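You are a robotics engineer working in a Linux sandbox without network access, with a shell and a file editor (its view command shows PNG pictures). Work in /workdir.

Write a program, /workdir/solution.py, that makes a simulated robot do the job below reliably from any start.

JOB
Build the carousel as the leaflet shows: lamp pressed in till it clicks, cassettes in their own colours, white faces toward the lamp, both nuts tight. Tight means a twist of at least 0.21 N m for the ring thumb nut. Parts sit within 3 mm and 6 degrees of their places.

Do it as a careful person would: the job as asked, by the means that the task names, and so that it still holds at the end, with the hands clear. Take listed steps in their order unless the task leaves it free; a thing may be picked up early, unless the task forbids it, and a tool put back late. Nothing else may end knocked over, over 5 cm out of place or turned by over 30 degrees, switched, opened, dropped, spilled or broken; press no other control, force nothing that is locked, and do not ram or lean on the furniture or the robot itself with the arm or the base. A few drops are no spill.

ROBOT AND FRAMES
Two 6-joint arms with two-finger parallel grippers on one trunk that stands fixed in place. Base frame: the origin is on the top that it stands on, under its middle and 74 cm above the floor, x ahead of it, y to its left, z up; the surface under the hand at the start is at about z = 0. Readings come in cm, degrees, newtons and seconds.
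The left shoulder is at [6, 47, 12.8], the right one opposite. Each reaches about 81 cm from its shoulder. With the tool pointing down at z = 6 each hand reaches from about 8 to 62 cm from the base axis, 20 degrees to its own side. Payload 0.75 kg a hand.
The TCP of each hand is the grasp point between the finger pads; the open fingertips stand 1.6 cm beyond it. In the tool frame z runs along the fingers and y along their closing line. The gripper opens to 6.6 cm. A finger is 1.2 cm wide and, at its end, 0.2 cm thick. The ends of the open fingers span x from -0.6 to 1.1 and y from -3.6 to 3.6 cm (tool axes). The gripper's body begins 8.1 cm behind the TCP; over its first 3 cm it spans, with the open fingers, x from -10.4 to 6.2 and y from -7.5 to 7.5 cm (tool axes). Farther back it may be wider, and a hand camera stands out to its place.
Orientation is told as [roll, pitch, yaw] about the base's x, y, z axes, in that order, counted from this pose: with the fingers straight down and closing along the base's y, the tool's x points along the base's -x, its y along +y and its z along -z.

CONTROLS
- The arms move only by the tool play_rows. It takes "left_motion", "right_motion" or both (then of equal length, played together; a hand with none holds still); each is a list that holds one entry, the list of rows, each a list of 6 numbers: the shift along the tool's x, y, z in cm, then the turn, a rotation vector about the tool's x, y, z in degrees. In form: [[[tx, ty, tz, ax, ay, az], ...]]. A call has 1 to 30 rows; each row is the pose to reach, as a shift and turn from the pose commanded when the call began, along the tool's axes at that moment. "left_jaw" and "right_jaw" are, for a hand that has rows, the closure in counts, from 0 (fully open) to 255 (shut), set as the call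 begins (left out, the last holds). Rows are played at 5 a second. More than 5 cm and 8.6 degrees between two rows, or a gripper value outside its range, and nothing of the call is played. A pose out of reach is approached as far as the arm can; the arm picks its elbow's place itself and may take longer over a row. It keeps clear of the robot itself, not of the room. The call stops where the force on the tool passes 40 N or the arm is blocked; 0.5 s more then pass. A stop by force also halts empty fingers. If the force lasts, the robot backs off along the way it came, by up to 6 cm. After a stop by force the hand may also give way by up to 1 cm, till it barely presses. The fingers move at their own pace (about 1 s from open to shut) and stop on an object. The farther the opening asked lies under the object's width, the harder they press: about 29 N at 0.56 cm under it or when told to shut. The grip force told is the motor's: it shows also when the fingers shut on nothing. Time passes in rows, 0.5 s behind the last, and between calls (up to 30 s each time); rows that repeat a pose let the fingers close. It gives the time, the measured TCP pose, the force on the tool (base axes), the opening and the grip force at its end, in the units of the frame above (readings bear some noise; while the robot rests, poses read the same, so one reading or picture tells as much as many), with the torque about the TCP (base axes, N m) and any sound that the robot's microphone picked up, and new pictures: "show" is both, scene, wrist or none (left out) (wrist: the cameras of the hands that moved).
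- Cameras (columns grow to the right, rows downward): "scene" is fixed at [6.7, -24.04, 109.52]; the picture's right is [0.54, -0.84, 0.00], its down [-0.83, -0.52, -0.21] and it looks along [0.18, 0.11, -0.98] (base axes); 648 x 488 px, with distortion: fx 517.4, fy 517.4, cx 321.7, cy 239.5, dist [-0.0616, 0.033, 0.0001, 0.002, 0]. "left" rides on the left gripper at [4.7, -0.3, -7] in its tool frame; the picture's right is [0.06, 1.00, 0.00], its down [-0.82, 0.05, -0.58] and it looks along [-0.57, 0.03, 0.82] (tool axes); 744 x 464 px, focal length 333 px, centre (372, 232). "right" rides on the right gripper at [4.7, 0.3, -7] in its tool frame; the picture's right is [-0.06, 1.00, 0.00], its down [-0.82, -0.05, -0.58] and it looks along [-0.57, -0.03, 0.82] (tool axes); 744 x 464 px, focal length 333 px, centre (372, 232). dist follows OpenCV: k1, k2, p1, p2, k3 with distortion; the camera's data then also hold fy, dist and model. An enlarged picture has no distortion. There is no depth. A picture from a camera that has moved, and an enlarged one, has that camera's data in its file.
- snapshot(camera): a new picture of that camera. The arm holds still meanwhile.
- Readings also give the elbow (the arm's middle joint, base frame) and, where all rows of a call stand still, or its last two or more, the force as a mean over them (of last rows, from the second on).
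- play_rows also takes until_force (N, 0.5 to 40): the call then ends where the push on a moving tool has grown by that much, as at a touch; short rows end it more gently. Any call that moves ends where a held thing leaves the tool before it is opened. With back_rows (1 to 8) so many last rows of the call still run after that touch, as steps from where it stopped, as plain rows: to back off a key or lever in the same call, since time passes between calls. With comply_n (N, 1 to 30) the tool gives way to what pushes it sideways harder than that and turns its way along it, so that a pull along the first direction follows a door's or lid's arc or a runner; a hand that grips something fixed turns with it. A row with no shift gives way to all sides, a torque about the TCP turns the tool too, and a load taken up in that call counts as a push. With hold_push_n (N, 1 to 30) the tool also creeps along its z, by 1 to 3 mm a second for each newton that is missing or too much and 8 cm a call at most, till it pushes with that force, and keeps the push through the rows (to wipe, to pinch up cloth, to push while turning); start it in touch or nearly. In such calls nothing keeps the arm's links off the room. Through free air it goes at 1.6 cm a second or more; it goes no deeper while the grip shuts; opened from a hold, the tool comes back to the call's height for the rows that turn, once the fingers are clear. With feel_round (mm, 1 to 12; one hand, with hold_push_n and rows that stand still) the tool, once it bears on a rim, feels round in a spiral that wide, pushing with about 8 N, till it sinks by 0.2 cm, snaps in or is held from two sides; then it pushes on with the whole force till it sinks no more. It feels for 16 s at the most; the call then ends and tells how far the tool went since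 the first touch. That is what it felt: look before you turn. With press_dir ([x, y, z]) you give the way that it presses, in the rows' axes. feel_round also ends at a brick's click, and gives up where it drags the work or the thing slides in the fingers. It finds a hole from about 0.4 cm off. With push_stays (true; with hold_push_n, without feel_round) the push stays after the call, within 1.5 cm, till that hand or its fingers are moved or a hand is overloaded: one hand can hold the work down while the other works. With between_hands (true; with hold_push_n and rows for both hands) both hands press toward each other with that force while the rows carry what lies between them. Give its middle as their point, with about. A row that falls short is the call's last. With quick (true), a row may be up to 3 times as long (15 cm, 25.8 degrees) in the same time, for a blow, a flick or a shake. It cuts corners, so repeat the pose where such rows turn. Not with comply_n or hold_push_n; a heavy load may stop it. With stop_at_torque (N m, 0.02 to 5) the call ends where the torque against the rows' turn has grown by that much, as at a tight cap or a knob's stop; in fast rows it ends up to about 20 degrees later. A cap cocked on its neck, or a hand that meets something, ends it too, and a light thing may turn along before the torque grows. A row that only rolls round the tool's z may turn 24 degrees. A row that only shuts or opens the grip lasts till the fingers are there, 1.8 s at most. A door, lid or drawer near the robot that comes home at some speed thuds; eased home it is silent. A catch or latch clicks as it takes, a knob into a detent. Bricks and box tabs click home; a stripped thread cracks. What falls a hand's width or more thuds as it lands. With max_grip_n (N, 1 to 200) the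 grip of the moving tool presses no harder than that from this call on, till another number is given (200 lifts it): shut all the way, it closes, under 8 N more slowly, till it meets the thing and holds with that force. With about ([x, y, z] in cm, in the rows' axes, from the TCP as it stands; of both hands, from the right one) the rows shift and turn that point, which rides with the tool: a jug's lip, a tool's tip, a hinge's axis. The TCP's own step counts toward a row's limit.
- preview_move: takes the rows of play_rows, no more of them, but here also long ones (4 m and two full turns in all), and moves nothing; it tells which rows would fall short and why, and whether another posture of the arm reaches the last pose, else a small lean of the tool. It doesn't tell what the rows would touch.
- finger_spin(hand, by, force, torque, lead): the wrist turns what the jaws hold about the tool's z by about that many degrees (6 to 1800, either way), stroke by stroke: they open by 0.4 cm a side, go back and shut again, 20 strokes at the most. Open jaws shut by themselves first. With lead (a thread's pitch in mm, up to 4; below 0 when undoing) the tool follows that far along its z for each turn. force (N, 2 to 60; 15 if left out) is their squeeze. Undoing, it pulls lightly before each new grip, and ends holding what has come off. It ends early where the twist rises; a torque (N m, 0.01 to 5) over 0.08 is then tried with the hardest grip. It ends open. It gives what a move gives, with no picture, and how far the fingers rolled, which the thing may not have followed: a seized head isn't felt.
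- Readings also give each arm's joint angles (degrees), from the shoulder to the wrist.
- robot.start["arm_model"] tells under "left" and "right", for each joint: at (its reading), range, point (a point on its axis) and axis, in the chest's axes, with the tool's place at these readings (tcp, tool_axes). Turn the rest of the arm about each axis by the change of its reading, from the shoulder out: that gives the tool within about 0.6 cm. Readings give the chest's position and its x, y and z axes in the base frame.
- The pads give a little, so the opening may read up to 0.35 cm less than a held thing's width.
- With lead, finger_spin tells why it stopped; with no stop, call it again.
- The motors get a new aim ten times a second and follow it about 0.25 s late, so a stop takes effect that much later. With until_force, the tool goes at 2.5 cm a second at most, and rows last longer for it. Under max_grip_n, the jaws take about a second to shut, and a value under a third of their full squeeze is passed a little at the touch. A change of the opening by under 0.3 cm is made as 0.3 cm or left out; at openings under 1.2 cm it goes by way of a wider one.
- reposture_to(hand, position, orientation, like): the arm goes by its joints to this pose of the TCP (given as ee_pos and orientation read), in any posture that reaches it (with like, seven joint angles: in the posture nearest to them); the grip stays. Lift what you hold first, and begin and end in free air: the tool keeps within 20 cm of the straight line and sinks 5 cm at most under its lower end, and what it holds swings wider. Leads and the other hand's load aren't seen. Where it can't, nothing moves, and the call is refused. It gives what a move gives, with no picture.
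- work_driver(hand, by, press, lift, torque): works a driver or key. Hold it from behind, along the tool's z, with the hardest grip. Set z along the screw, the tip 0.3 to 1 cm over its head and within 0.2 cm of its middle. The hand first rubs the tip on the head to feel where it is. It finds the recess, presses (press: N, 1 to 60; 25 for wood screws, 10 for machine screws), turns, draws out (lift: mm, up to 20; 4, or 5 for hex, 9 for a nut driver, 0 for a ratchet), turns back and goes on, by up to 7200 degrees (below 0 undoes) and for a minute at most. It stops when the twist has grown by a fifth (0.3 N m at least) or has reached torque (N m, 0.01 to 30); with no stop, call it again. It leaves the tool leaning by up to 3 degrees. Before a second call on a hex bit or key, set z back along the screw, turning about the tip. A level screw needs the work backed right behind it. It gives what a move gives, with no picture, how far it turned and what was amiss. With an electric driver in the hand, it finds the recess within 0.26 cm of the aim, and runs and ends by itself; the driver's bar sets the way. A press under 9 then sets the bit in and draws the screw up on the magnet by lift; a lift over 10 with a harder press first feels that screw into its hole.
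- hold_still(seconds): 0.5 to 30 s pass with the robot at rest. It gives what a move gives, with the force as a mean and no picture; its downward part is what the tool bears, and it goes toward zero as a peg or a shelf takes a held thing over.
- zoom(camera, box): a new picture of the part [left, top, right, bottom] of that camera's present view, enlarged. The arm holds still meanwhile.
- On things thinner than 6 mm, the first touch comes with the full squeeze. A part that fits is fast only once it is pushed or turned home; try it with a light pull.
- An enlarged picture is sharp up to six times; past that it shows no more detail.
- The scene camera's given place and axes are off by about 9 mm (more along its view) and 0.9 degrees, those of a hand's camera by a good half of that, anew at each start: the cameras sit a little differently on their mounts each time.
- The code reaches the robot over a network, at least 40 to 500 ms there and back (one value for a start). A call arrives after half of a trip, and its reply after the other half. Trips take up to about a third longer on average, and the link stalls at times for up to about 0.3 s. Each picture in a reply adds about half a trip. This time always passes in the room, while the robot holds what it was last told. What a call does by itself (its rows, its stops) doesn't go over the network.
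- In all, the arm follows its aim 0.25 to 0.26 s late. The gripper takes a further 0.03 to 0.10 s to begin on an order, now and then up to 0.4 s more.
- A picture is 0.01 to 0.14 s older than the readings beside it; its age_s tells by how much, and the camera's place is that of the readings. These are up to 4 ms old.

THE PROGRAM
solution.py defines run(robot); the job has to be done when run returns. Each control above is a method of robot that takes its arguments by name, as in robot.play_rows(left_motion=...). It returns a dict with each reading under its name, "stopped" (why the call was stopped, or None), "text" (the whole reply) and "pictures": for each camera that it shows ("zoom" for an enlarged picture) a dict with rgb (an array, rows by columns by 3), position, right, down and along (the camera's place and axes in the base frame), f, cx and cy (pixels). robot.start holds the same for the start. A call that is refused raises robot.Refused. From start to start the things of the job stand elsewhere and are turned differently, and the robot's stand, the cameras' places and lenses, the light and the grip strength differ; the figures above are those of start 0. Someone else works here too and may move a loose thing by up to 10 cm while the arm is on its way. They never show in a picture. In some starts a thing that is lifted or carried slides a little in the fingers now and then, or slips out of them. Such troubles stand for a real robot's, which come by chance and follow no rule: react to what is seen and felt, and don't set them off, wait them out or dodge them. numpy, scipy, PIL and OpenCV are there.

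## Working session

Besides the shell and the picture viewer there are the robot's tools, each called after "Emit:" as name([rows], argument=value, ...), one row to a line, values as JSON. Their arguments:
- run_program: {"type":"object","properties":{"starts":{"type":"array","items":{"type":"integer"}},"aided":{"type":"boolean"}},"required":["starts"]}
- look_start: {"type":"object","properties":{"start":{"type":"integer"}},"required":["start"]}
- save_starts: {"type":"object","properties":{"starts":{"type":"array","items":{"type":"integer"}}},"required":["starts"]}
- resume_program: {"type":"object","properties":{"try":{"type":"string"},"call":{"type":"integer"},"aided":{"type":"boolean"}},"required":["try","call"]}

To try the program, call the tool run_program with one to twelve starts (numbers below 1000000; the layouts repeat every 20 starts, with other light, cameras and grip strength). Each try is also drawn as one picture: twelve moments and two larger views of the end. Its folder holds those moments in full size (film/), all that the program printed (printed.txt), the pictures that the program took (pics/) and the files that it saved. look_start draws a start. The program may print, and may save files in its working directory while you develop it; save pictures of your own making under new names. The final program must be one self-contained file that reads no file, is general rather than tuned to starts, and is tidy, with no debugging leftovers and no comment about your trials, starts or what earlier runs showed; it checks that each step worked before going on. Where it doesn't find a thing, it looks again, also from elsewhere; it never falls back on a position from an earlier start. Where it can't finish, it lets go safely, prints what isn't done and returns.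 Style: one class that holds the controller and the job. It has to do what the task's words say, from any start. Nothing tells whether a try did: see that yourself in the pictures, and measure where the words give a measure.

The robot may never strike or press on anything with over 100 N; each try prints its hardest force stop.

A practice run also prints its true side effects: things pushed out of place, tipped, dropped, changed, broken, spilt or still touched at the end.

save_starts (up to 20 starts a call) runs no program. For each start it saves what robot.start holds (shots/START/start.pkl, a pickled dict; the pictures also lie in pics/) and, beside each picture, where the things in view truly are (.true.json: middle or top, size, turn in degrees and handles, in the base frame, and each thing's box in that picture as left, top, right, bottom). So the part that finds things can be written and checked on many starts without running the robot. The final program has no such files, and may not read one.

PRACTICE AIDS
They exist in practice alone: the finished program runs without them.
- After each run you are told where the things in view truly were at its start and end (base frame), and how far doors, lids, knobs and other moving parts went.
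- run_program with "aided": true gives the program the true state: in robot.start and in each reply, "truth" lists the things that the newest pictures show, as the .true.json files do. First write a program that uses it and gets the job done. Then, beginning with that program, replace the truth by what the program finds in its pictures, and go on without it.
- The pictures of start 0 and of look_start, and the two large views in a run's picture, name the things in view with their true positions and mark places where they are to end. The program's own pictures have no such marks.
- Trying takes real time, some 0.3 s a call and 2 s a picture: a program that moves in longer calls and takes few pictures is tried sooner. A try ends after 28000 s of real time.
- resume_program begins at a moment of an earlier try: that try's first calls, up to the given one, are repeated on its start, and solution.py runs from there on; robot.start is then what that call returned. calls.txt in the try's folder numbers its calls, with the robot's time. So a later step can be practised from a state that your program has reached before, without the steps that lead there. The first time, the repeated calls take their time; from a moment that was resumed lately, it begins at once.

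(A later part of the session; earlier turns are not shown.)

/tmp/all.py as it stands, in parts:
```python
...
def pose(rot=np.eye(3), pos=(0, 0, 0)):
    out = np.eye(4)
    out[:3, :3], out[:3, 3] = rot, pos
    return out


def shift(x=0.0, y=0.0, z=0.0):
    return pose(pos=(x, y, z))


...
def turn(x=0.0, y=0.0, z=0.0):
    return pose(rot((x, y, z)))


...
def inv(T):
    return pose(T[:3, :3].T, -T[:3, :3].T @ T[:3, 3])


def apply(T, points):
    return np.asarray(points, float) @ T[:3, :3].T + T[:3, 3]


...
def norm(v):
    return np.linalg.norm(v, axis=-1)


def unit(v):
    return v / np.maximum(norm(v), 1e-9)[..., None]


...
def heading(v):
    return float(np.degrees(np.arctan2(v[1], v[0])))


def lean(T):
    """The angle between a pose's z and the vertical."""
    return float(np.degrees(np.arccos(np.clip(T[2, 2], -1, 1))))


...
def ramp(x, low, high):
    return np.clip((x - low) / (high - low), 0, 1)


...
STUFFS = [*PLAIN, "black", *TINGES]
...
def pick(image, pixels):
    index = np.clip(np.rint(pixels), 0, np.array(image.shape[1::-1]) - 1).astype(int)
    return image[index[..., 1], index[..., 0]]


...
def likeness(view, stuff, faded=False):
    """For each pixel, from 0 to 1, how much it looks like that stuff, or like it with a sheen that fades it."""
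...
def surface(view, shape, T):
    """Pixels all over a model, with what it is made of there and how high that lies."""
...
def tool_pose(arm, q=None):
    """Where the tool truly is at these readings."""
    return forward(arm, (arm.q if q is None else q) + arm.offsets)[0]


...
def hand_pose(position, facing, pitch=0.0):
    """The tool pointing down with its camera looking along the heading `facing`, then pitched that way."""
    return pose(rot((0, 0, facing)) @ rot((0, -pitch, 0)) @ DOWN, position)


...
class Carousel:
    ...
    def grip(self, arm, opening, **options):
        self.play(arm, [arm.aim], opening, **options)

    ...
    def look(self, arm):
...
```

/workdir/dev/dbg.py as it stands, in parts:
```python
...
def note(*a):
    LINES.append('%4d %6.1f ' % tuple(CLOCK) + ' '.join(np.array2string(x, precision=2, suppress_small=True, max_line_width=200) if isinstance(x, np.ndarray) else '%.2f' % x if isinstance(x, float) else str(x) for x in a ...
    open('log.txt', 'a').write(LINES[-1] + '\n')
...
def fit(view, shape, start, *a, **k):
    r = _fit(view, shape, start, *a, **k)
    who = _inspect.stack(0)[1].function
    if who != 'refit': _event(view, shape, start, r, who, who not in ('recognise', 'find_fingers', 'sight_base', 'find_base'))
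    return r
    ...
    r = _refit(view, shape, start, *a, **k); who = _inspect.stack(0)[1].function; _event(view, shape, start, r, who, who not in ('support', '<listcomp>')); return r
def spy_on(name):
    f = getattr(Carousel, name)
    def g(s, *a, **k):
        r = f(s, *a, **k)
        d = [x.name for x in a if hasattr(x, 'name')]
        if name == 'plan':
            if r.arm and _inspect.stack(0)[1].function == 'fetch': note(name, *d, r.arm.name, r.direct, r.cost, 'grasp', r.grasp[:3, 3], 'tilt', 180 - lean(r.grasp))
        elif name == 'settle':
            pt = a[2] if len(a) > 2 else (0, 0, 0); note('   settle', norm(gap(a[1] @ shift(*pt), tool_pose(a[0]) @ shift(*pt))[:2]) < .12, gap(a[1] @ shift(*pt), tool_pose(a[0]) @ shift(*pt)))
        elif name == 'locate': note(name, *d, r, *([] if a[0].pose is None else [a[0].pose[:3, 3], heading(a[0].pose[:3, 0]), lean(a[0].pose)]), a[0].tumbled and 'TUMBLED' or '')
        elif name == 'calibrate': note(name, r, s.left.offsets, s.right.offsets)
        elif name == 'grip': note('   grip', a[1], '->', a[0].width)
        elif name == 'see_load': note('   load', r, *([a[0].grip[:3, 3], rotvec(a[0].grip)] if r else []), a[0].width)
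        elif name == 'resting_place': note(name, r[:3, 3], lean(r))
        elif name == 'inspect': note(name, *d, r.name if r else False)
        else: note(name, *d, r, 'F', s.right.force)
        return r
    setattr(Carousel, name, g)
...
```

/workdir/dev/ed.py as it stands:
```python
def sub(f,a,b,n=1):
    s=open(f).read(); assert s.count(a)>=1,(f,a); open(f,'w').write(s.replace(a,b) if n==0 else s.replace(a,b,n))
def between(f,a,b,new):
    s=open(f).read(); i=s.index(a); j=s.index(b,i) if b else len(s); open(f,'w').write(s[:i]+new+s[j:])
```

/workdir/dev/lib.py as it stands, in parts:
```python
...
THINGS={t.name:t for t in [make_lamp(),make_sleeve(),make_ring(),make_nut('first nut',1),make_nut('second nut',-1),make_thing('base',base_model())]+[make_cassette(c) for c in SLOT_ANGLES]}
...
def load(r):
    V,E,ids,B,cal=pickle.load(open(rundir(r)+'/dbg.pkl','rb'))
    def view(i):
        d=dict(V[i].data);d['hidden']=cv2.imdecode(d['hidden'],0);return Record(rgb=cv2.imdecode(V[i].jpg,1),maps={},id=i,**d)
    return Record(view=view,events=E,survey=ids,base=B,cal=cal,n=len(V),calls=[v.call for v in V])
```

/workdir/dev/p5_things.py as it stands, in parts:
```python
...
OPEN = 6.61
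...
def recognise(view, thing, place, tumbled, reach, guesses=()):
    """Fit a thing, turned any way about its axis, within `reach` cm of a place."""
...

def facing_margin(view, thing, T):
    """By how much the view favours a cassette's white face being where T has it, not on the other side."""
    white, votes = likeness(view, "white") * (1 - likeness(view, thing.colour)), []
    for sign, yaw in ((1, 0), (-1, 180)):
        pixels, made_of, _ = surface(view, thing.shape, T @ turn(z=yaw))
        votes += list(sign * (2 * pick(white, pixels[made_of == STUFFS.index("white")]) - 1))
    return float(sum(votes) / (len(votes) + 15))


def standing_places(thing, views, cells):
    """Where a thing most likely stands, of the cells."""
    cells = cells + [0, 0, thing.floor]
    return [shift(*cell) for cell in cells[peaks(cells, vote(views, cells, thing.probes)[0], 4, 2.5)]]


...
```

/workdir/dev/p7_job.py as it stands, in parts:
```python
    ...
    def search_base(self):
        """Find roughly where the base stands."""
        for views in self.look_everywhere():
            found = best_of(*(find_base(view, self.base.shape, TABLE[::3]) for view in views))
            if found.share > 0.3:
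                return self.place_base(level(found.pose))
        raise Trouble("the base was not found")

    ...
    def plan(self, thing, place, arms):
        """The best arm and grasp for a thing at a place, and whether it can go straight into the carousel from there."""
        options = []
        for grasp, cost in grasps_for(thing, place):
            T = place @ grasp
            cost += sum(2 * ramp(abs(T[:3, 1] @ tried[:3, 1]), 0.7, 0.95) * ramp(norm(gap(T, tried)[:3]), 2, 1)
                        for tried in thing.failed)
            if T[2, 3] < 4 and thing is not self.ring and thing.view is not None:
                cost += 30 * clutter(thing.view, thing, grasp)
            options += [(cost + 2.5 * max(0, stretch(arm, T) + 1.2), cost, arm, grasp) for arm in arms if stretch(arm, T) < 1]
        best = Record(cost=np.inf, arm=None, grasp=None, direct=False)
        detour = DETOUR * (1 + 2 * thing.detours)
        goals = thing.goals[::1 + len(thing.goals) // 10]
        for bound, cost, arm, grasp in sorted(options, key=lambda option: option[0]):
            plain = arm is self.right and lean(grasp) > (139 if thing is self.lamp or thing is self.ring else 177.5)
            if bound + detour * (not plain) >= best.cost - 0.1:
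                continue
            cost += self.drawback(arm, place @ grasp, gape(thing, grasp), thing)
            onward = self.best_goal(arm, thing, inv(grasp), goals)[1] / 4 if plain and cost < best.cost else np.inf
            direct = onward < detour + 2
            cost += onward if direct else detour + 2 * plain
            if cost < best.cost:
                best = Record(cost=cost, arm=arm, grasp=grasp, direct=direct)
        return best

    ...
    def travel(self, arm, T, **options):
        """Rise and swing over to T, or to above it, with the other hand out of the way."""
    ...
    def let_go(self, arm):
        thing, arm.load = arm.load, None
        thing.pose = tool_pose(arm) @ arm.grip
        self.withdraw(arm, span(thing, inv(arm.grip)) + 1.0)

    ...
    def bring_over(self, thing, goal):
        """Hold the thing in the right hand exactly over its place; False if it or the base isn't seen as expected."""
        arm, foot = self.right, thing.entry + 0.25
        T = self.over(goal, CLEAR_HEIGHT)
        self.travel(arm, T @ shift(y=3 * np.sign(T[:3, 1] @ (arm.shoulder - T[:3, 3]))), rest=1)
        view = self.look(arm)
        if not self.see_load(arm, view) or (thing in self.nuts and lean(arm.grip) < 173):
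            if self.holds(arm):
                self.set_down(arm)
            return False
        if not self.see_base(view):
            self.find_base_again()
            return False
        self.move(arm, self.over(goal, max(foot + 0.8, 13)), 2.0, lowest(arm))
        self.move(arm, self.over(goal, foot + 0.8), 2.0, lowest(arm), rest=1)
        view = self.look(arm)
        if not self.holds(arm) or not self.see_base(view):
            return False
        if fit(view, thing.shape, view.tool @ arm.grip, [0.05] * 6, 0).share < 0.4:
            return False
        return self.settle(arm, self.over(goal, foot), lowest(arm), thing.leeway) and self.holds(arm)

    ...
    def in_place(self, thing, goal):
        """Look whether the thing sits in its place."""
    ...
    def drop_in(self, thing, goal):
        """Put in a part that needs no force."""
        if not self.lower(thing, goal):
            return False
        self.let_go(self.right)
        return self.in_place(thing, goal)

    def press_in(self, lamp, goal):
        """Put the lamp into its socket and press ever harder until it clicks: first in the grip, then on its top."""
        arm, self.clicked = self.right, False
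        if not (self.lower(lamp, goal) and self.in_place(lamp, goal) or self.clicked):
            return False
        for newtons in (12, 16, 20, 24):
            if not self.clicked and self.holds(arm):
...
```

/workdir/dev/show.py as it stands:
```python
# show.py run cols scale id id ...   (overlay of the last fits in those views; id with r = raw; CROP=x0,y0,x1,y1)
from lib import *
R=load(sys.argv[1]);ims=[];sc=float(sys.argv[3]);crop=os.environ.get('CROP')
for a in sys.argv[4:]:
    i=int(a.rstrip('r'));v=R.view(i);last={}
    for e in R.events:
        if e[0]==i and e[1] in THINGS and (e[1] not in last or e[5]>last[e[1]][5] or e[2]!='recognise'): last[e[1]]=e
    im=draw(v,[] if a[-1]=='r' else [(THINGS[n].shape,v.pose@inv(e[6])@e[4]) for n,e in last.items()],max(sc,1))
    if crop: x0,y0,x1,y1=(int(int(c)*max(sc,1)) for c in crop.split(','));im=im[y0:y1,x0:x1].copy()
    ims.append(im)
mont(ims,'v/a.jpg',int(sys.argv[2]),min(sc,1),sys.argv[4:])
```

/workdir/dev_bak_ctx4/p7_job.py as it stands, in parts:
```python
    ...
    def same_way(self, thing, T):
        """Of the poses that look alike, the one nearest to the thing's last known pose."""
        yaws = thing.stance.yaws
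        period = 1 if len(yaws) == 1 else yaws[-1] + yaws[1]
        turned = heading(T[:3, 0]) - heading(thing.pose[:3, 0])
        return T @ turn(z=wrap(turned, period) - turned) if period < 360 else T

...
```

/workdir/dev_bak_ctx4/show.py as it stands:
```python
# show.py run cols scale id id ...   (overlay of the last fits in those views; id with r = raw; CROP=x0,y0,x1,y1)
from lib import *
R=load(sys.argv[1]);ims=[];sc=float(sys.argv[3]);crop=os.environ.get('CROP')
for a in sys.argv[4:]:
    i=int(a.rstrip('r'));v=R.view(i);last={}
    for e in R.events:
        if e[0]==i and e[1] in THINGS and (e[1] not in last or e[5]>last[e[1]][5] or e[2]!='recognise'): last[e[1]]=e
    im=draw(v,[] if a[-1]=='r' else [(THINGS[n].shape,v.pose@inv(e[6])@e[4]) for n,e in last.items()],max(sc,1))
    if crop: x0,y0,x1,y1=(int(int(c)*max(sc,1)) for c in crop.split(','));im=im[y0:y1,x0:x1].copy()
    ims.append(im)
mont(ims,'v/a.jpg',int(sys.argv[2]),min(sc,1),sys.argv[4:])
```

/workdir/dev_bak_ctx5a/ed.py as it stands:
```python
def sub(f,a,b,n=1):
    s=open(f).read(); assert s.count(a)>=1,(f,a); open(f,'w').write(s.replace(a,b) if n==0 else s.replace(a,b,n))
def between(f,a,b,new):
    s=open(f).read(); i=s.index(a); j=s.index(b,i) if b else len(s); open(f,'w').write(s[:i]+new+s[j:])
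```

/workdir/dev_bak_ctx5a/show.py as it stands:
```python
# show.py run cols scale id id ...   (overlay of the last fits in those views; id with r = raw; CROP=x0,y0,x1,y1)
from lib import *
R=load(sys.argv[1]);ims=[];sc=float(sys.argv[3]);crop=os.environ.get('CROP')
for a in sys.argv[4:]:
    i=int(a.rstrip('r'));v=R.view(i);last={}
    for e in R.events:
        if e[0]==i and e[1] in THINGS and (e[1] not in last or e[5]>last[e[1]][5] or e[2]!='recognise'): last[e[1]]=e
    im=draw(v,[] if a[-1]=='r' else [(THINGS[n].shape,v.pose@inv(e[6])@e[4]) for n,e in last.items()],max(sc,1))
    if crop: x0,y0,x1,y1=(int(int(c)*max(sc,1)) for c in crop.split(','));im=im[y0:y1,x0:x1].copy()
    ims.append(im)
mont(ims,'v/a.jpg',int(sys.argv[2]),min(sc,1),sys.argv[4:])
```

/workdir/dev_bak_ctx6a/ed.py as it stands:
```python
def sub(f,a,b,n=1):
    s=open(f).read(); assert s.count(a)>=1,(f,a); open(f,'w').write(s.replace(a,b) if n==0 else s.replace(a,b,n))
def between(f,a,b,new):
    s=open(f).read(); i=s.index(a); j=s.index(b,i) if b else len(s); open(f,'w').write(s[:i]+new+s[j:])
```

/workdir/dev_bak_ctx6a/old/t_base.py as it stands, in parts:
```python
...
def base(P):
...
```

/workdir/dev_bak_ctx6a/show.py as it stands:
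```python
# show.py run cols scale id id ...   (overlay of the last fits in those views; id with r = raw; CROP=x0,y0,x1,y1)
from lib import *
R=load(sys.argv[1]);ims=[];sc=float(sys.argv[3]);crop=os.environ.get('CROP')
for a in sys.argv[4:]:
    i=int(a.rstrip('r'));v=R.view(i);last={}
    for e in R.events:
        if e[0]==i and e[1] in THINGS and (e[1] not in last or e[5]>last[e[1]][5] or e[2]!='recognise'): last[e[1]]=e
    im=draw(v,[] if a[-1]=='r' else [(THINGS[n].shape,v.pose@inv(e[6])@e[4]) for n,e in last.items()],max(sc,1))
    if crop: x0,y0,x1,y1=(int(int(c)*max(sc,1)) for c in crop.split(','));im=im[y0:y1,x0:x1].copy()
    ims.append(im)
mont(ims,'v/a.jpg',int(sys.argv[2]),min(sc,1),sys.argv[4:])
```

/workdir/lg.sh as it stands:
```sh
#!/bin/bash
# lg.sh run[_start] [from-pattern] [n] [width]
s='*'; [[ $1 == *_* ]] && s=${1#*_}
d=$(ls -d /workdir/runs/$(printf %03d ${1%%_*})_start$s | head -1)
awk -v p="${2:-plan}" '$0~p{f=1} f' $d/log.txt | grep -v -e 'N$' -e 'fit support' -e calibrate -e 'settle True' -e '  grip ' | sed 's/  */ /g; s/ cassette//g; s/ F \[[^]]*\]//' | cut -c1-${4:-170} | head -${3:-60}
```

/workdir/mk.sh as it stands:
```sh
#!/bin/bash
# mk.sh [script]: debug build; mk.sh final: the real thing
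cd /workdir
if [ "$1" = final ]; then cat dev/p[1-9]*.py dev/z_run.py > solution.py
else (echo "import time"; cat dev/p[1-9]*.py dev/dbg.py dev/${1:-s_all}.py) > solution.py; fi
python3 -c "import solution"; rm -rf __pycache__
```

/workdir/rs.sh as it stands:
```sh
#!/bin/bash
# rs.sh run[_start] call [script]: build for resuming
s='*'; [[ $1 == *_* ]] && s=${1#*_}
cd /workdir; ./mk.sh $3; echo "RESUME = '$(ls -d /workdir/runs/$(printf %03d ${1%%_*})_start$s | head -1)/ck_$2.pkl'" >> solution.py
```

Emit:
resume_program(try="runs/030_start24", call=163)

```text
start 24: the program ran to its end; ended at 1547 s after 832 calls; force stops 0; side effects: none; picture: runs/035_start24/film.png
truly, at the start (base frame, cm): carousel base middle [36.6, -20.7, 7.2], turned -172.0 degrees; red strip cassette middle [37.5, 10.7, 5.5], turned 117.0 degrees; orange strip cassette middle [44.8, -51.0, 5.5], turned -90.0 degrees; yellow strip cassette middle [24.2, 17.4, 5.5], turned -168.0 degrees; green strip cassette middle [47.9, -44.3, 5.5], turned 95.0 degrees; teal strip cassette middle [44.8, -57.0, 5.5], turned -90.0 degrees; blue strip cassette middle [28.7, 17.2, 5.5], turned 81.0 degrees; purple strip cassette middle [44.8, -45.0, 5.5], turned -90.0 degrees; brown strip cassette middle [25.1, 4.3, 5.5], turned 39.0 degrees; filter sleeve middle [44.2, 11.7, 6.1], turned -90.0 degrees; carousel top ring middle [30.5, -48.0, 2.5], turned -90.0 degrees; arc lamp middle [44.2, 0.7, 5.7], turned -90.0 degrees; ring thumb nut middle [30.7, 8.9, 1.4], turned 171.0 degrees; ring thumb nut middle [26.0, -1.7, 1.4], turned 134.0 degrees; lamp tray middle [35.7, 6.7, 1.1], turned -90.0 degrees; black dosing tube middle [53.2, -63.1, 0.3]
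truly, at the end (base frame, cm): carousel base middle [36.5, -20.6, 7.2], turned -172.0 degrees; red strip cassette middle [42.0, -15.3, 7.0], turned -47.0 degrees; orange strip cassette middle [37.9, -13.1, 7.0], turned -11.0 degrees; yellow strip cassette middle [33.2, -13.8, 7.0], turned 26.0 degrees; green strip cassette middle [29.8, -17.0, 7.0], turned 62.0 degrees; teal strip cassette middle [31.1, -25.8, 7.0], turned 134.0 degrees; blue strip cassette middle [35.3, -28.0, 7.0], turned 170.0 degrees; purple strip cassette middle [39.9, -27.5, 7.0], turned -154.0 degrees; brown strip cassette middle [43.2, -24.2, 7.0], turned -119.0 degrees; filter sleeve middle [36.5, -20.6, 7.6], turned -159.0 degrees; carousel top ring middle [36.6, -20.5, 13.4], turned 8.0 degrees; arc lamp middle [36.5, -20.6, 7.2], turned -100.0 degrees; ring thumb nut middle [44.1, -19.6, 13.8], turned 43.0 degrees; ring thumb nut middle [29.0, -21.6, 13.8], turned 79.0 degrees; ring tray middle [35.1, -48.0, 1.1], turned -90.0 degrees; teal test t-shirt middle [50.0, 35.6, 2.8], its own corners (two of the hem, then the upper outer ends) [[56.3, 33.8, 0.2], [53.4, 42.5, 0.2], [50.4, 45.2, 0.1], [54.4, 27.4, 0.1]], the middle of its top edge [40.0, 37.7, 0.2], 20% lying open
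The carousel is built.
```

```bash
cd /workdir && python3 an.py 35 20; ./lg.sh 35 'locate purple' 22 130; ./rs.sh 30_25 164
```

```text
== 035_start24  995 1547.0 real 757.38 MB 242 12
   180 search lamp None
   261 locate purple False [ 46.25 -46.52 2.92] 156.06 100.22 TUMBLED
   275 locate purple False [ 44.79 -46.77 3.3 ] -174.72 89.84 TUMBLED
   289 search purple None
   291 fit inspect v36 purple 0.83 [0.8 9.8 -0.5 175.9 -3.5 29.9]
   309 fit see_load v39 purple 0.90 [-0.0 -0.4 0.4 -0.7 0.4 0.1]
   320 fit inspect v41 purple 0.80 [-0.1 -10.2 -0.1 174.3 -1.0 -0.4]
   387 search blue None
   654 search filter sleeve None
   723 search top ring None
   766 search first nut None
   865 search second nut None
 261 384.1 locate purple False [ 46.25 -46.52 2.92] 156.06 100.22 TUMBLED
 275 425.4 locate purple False [ 44.79 -46.77 3.3 ] -174.72 89.84 TUMBLED
 289 464.7 locate purple True [ 44.95 -46.05 3.99] 28.27 90.16 TUMBLED
 289 464.7 search purple None
 291 478.0 fit inspect v36 purple 0.83 [ 0.84 9.77 -0.54 175.86 -3.53 29.94]
 294 486.3 fit inspect v37 purple 0.82 [-1.1 0.48 0.38 8.7 36.34 -0.2 ]
 294 486.3 inspect purple right
 294 486.3 plan purple right False 22.93 grasp [-0.77 0. 4.62] tilt 95.78
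 297 491.0 fit take v38 purple 0.82 [-0.05 0.27 -0.3 -5.5 -0.99 1.8 ]
 301 495.6 settle False [ 0.07 -0.12 0.12 0.08 -0.16 -0.01]
 302 497.6 descend right 0.00
 305 501.4 take right purple True
 305 501.4 resting_place [12.23 5.4 1.6 ] 90.00
 309 508.5 fit see_load v39 purple 0.90 [-0.02 -0.41 0.4 -0.69 0.44 0.09]
 309 508.5 load True [-4.31 -0.01 -0.2 ] [-121.43 -0.38 -132.85] 1.09
 313 513.9 < play_rows stopped in row 6 (right hand): FORCE; 
 315 516.3 set_down right None
 318 519.4 fit inspect v40 purple 0.85 [-0.03 0.04 0.16 5.1 0.54 -0.33]
 320 522.4 fit inspect v41 purple 0.80 [ -0.07 -10.17 -0.09 174.34 -1. -0.44]
 320 522.4 inspect purple right
 320 522.4 plan purple right False 25.25 grasp [ 0.53 -0. 5.67] tilt 58.57
 323 526.9 fit take v42 purple 0.88 [ 0.17 -0.02 0.01 0.49 -0.65 0.01]
```

Emit:
resume_program(try="runs/030_start25", call=164)

```text
start 25: the program ran to its end; ended at 1621 s after 767 calls; force stops 0; side effects: none; picture: runs/036_start25/film.png
truly, at the start (base frame, cm): carousel base middle [27.6, -21.6, 7.2], turned -83.0 degrees; red strip cassette middle [36.4, 1.5, 5.5], turned -35.0 degrees; orange strip cassette middle [44.8, -51.0, 5.5], turned -90.0 degrees; yellow strip cassette middle [38.6, -4.6, 5.5], turned -103.0 degrees; green strip cassette middle [44.8, -39.0, 5.5], turned -90.0 degrees; teal strip cassette middle [44.8, -57.0, 5.5], turned -90.0 degrees; blue strip cassette middle [28.9, 7.6, 5.5], turned -86.0 degrees; purple strip cassette middle [44.8, -45.0, 5.5], turned -90.0 degrees; brown strip cassette middle [24.8, 17.2, 5.5], turned -157.0 degrees; filter sleeve middle [42.3, 11.4, 6.1], turned -88.0 degrees; carousel top ring middle [31.3, -59.4, 2.2], turned -161.0 degrees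; arc lamp middle [42.7, 0.4, 5.7], turned -88.0 degrees; ring thumb nut middle [33.7, 13.3, 1.4], turned 49.0 degrees; ring thumb nut middle [23.9, 6.8, 1.4], turned -121.0 degrees; lamp tray middle [34.0, 6.1, 1.1], turned -88.0 degrees; light carousel leaflet middle [62.8, -17.2, 13.3], turned -89.0 degrees
truly, at the end (base frame, cm): carousel base middle [27.6, -21.6, 7.2], turned -83.0 degrees; red strip cassette middle [22.4, -16.1, 7.0], turned 43.0 degrees; orange strip cassette middle [20.2, -20.2, 7.0], turned 79.0 degrees; yellow strip cassette middle [20.8, -24.9, 7.0], turned 116.0 degrees; green strip cassette middle [24.0, -28.4, 7.0], turned 151.0 degrees; teal strip cassette middle [32.9, -27.1, 7.0], turned -137.0 degrees; blue strip cassette middle [35.1, -23.1, 7.0], turned -101.0 degrees; purple strip cassette middle [34.5, -18.4, 7.0], turned -65.0 degrees; brown strip cassette middle [31.3, -15.0, 7.0], turned 152.0 degrees; filter sleeve middle [27.7, -21.6, 7.6], turned -142.0 degrees; carousel top ring middle [27.6, -21.7, 13.4], turned -83.0 degrees; arc lamp middle [27.6, -21.6, 7.2], turned -74.0 degrees; ring thumb nut middle [26.7, -14.1, 13.8], turned 125.0 degrees; ring thumb nut middle [28.6, -29.2, 13.8], turned -154.0 degrees; ring tray middle [35.0, -48.0, 1.1], turned -90.0 degrees; teal test t-shirt middle [50.0, 35.6, 2.8], its own corners (two of the hem, then the upper outer ends) [[56.3, 33.8, 0.2], [53.4, 42.5, 0.2], [50.4, 45.2, 0.1], [54.4, 27.4, 0.1]], the middle of its top edge [40.0, 37.7, 0.2], 20% lying open
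The carousel is built.
```

```bash
cd /workdir && python3 an.py 36 20; ./lg.sh 36 'inspect v[0-9]* brown' 42 130
```

```text
== 036_start25  931 1621.1 real 701.18 MB 261 22
   181 search lamp None
   284 search purple None
   329 search blue None
   514 fit see_load v70 red 0.77 [-0.0 -0.0 -0.6 -0.2 -0.2 0.1]
   566 search filter sleeve None
   635 search top ring None
   651 fit see_load v100 top ring 0.74 [-0.0 0.0 -0.7 0.2 -0.1 0.5]
   678 search first nut None
   776 locate second nut False [ 26.85 -21.74 12.81] -2.51 0.01
   790 locate second nut False [34.27 12.65 0.17] 53.74 0.14
   804 locate second nut False [34.37 13.03 0.16] 56.17 0.14
   804 search second nut None
   806 fit inspect v142 second nut 0.42 [-0.0 -0.3 -0.5 -0.2 -0.0 -0.7]
   809 fit take v143 second nut 0.35 [-0.1 0.2 0.9 0.2 0.2 -0.4]
   809 take left second nut False
   815 fit take v145 second nut 0.37 [-0.1 0.1 0.9 -0.0 0.4 0.2]
   815 take left second nut False
   821 fit take v147 second nut 0.34 [-0.2 0.1 1.4 0.2 0.4 0.0]
   821 take left second nut False
   824 fit inspect v148 second nut 0.38 [-0.4 0.1 0.8 0.1 0.1 -3.8]
 213 371.1 fit inspect v12 brown 0.72 [-0.08 -0.03 0.03 0.35 0.06 20.65]
 213 371.1 inspect brown left
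 213 371.1 plan brown left False 4.40 grasp [0. 0. 9.2] tilt 0.00
 216 374.9 fit take v13 brown 0.73 [ 0.01 -0.06 -0.06 -0.19 0.03 -0.84]
 221 382.7 descend left 0.00
 224 387.1 take left brown True
 224 387.1 resting_place [12.2 0.4 0. ] 0.00
 231 400.9 fit see_load v14 brown 0.88 [-0.09 -0. -0.01 0.12 0.55 -0.03]
 231 400.9 load True [ 0.03 -0.09 9.2 ] [-179.48 0.32 0.22] 1.09
 234 405.4 settle False [ 0.1 0.07 0.01 0.24 0.01 -0.08]
 235 407.9 < play_rows stopped in row 7 (left hand): FORCE; 
 237 410.9 set_down left None
 241 420.5 fit inspect v15 brown 0.69 [ 0.09 0.05 0.06 0.02 -0.72 -179.89]
 241 420.5 inspect brown right
 241 420.5 plan brown right True 0.17 grasp [0. 0. 9.2] tilt 0.00
 244 424.0 fit take v16 brown 0.88 [ 0.01 0.05 -0.04 0.1 -0.07 0.17]
 249 432.3 descend right 0.00
 252 436.6 take right brown True
 255 441.9 fit see_load v17 brown 0.89 [-0.03 0.01 0.04 0.28 0.09 -0.11]
 255 441.9 load True [ 0.05 -0.04 9.06] [-179.54 -0.04 -0.18] 1.09
 255 441.9 fit see_base v17 base 0.75 [ 0.03 0. -0.11 -0.18 0.12 -0.01]
 258 446.3 fit see_base v18 base 0.76 [-0.02 0.01 0.05 0.19 -0.37 0.07]
 258 446.3 fit bring_over v18 brown 0.83 [ 0.01 -0.01 0.01 -0.01 -0. -0. ]
 261 450.9 bring_over brown True
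 262 453.5 descend right 0.00
 262 453.5 lower brown True
 265 456.4 fit see_base v19 base 0.65 [-0.01 0.02 0.03 0.13 0.2 -0.04]
 265 456.4 fit in_place v19 brown 0.86 [ 0.02 0.03 -0.01 -0. -0. 0.24]
 265 456.4 in_place brown True
 265 456.4 drop_in brown True
 265 456.4 insert brown None
 265 456.4 CHECKPOINT
 284 492.4 locate purple True [ 44.76 -45.2 0.57] -89.26 0.09 
 284 492.4 search purple None
 286 497.0 fit inspect v27 purple 0.69 [ 0.09 -0.06 -0.17 -0.12 0.16 -1.34]
 286 497.0 inspect purple right
 286 497.0 plan purple right True 0.53 grasp [0. 0. 9.2] tilt 0.00
 289 500.7 fit take v28 purple 0.81 [-0.01 0. 0.06 -0.21 -0.08 0.55]
 294 508.3 descend right 0.00
 297 512.5 take right purple True
 300 517.1 fit see_load v29 purple 0.89 [-0.01 0.07 -0.04 0.42 -0.11 -0.18]
 300 517.1 load True [-0.09 -0.01 9. ] [-179.75 -0.67 -0.46] 1.09
```

```bash
cd /workdir && rm -f v/a.jpg; python3 dev/show.py 36 2 1 12 14 15 17
```

```text
(no output)
```

View /workdir/v/a.jpg

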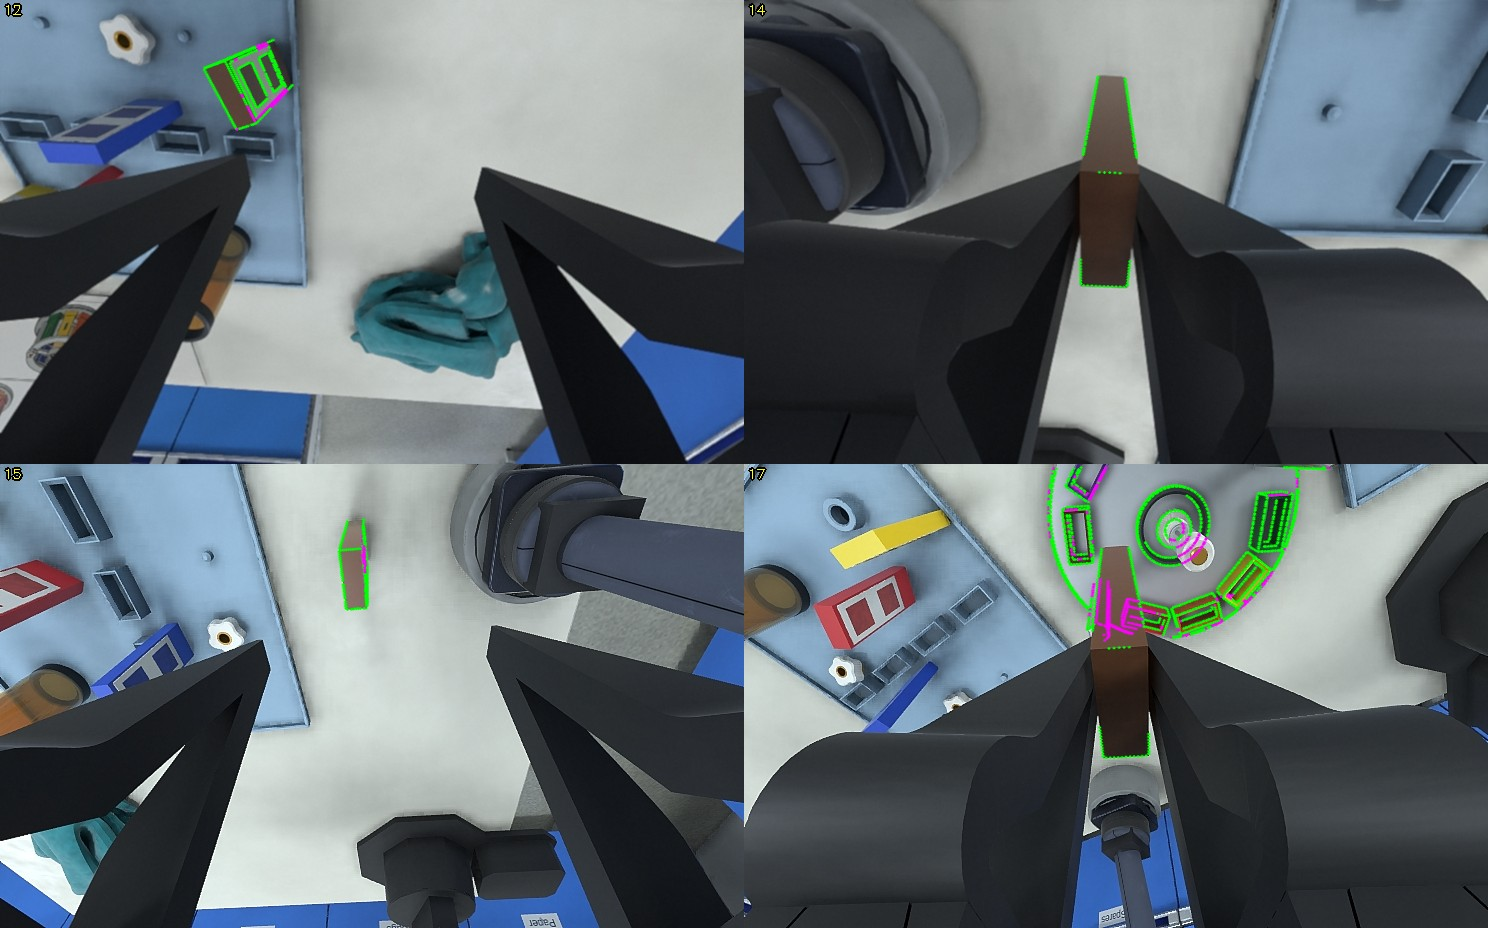

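```bash
cd /workdir/dev && python3 - <<'E'
from ed import *
f='p5_things.py'
between(f,'def facing_margin','def standing_places','''def facing_margin(view, thing, T):
    """By how much the view favours a cassette's white face being where T has it; a grazing view tells nothing."""
    white, votes = likeness(view, "white") * (1 - likeness(view, thing.colour)), []
    for sign, yaw in ((1, 0), (-1, 180)):
        pixels, made_of, _ = surface(view, thing.shape, T @ turn(z=yaw))
        votes += list(sign * (2 * pick(white, pixels[made_of == STUFFS.index("white")]) - 1))
    eye = apply(inv(T), view.pose[:3, 3]) - thing.shape.middle
    return float(sum(votes) / (len(votes) + 15) * ramp(abs(unit(eye)[1]), 0.13, 0.22))


''')
f='p7_job.py'
sub(f,'''        self.let_go(self.right)
        return self.in_place(thing, goal)
''','''        self.let_go(self.right)
        return self.in_place(thing, goal) and (thing not in self.cassettes or self.faces_lamp(thing))

    def faces_lamp(self, cassette):
        """Look from over the lamp whether a cassette in its slot turns its white face that way."""
        T = hand_pose(apply(self.base.pose, [0, 0, 22]), heading(-tool_pose(self.right)[:3, 0]))
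        self.travel(self.right, T @ shift(1), opening=OPEN, rest=1)
        return facing_margin(self.look(self.right), cassette, cassette.pose) > -0.15
''')
sub('dbg.py',"def spy_on(name):","""_fm = facing_margin
def facing_margin(view, thing, T):
    r = _fm(view, thing, T); who = _inspect.stack(0)[1].function
    if who != 'recognise': note('   facing', who, 'v%d' % view.id, thing.name, r, *['NOTE False'] * (r < 0.3))
    return r
def spy_on(name):""")
E
cd ..; ./lg.sh 36 'v148' 26 130; cd dev; python3 - <<'E'
from lib import *
R=load('36');t=THINGS['second nut']
for e in R.events:
    if e[0] in (142,143,148) and e[2] in('inspect','take'):
        v=R.view(e[0]);v.pose=e[6]
        for sp in ([1,1,1,6,6,6],[1,1,1,20,20,10]):
            f=fit(v,t.shape,e[4],sp,0.8*v.f/norm(e[4][:3,3]-v.pose[:3,3]),about=shift(*apply(e[4],t.shape.middle)))
            print(e[0],e[2],round(e[5],2),'->',round(f.share,2),round(lean(f.pose)),f.pose[:3,3])
E
```

```text
 824 1418.7 fit inspect v148 second nut 0.38 [-0.4 0.13 0.85 0.05 0.15 -3.83]
 824 1418.7 inspect second nut left
 824 1418.7 plan second nut left False 7.69 grasp [0. 0. 2.05] tilt 0.00
 827 1422.6 fit take v149 second nut 0.48 [ 0.22 0.01 1.07 -0.17 0.43 5.34]
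 832 1429.9 descend left 0.00
 835 1434.2 take left second nut True
 835 1434.2 resting_place [12.2 -0.2 0. ] 0.00
 839 1442.3 fit see_load v150 second nut 0.60 [ 0.27 -0.43 -0.32 -11.29 -4.85 -0.18]
 839 1442.3 load True [-0.32 -0.1 2.49] [-171.18 26.75 -15.85] 3.08
 843 1449.3 < play_rows stopped in row 5 (left hand): FORCE; 
 845 1452.7 set_down left None
 849 1463.3 fit inspect v151 second nut 0.69 [ 0.08 -0.11 0.51 0.16 -0.03 0.11]
 849 1463.3 inspect second nut right
 849 1463.3 plan second nut right True 0.12 grasp [0. 0. 2.05] tilt 0.00
 852 1467.6 fit take v152 second nut 0.63 [-0.03 0.03 -0.31 0.07 -0.12 -0.2 ]
 856 1473.3 settle False [ 0.1 -0.1 -0.15 0. -0.01 0.11]
 857 1475.3 descend right 0.00
 860 1479.5 take right second nut True
 863 1483.7 fit see_load v153 second nut 0.67 [-0. 0.05 -0.08 0.17 -0.36 0.02]
 863 1483.7 load True [-0.08 0.03 1.99] [127.19 127.17 0.72] 3.03
 863 1483.7 fit see_base v153 top ring 0.76 [-0.03 0.03 0.03 -0.02 0.3 0.12]
 866 1487.3 fit see_base v154 top ring 0.79 [-0.02 -0.02 -0. 0.18 -0.06 0.22]
 866 1487.3 fit bring_over v154 second nut 0.66 [ 0.01 0.01 -0.02 -0. -0. 0. ]
 869 1491.8 bring_over second nut True
 876 1503.7 fit see_base v155 top ring 0.68 [-0.05 -0.02 -0.03 -0. -0.17 -0.36]
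 876 1503.7 fit regrip v155 second nut 0.74 [ 0.1 0.05 0.01 -0.37 0.55 0.28]
142 inspect 0.42 -> 0.61 20 [33.7  13.11  1.25]
142 inspect 0.42 -> 0.64 21 [33.67 13.11  1.3 ]
143 take 0.35 -> 0.62 21 [33.62 12.99  1.  ]
143 take 0.35 -> 0.62 21 [33.61 12.99  1.01]
148 inspect 0.38 -> 0.57 17 [33.96 12.97  1.87]
148 inspect 0.38 -> 0.6 18 [33.92 12.97  1.85]
```

```bash
cd /workdir/dev && python3 - <<'E'
from ed import *
f='p7_job.py'
sub(f,'''            if found.share > 0.3:
                thing.pose, thing.view = same_way(thing, found.pose), view
''','''            if found.share < 0.6 and thing.topple and not thing.tumbled:
                leaning = recognise(view, thing, found.pose, True, 0.6, [found.pose])
                found = leaning if leaning.share > max(0.5, found.share + 0.1) else found
            if found.share > 0.3:
                thing.pose, thing.tumbled, thing.view = same_way(thing, found.pose), found.tumbled, view
''')
sub(f,"plain = arm is self.right and lean(grasp) > (139 if thing is self.lamp or thing is self.ring else 177.5)","plain = arm is self.right and lean(place) < 12 and lean(grasp) > (139 if thing in (self.lamp, self.ring) else 177.5)")
sub(f,"(thing in self.nuts and lean(arm.grip) < 173):","(thing in self.nuts and (lean(arm.grip) < 173 or norm(arm.grip[:2, 3]) > 0.35)):")
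E
grep -n "in self.nuts\|in self.cassettes\|in (self" p7_job.py | cut -c1-120; cd ..; ./mk.sh
```

```text
60:        for arm in (self.right, self.left):
106:        for nut in self.nuts:
107:            if thing in self.nuts and nut is not thing and nut.pose is not None:
136:        if thing not in self.nuts:
172:            plain = arm is self.right and lean(place) < 12 and lean(grasp) > (139 if thing in (self.lamp, self.ring)
384:        if not self.see_load(arm, view) or (thing in self.nuts and (lean(arm.grip) < 173 or norm(arm.grip[:2, 3]) > 
421:        return self.in_place(thing, goal) and (thing not in self.cassettes or self.faces_lamp(thing))
511:        put_in = self.press_in if thing is self.lamp else self.screw_on if thing in self.nuts else self.drop_in
```

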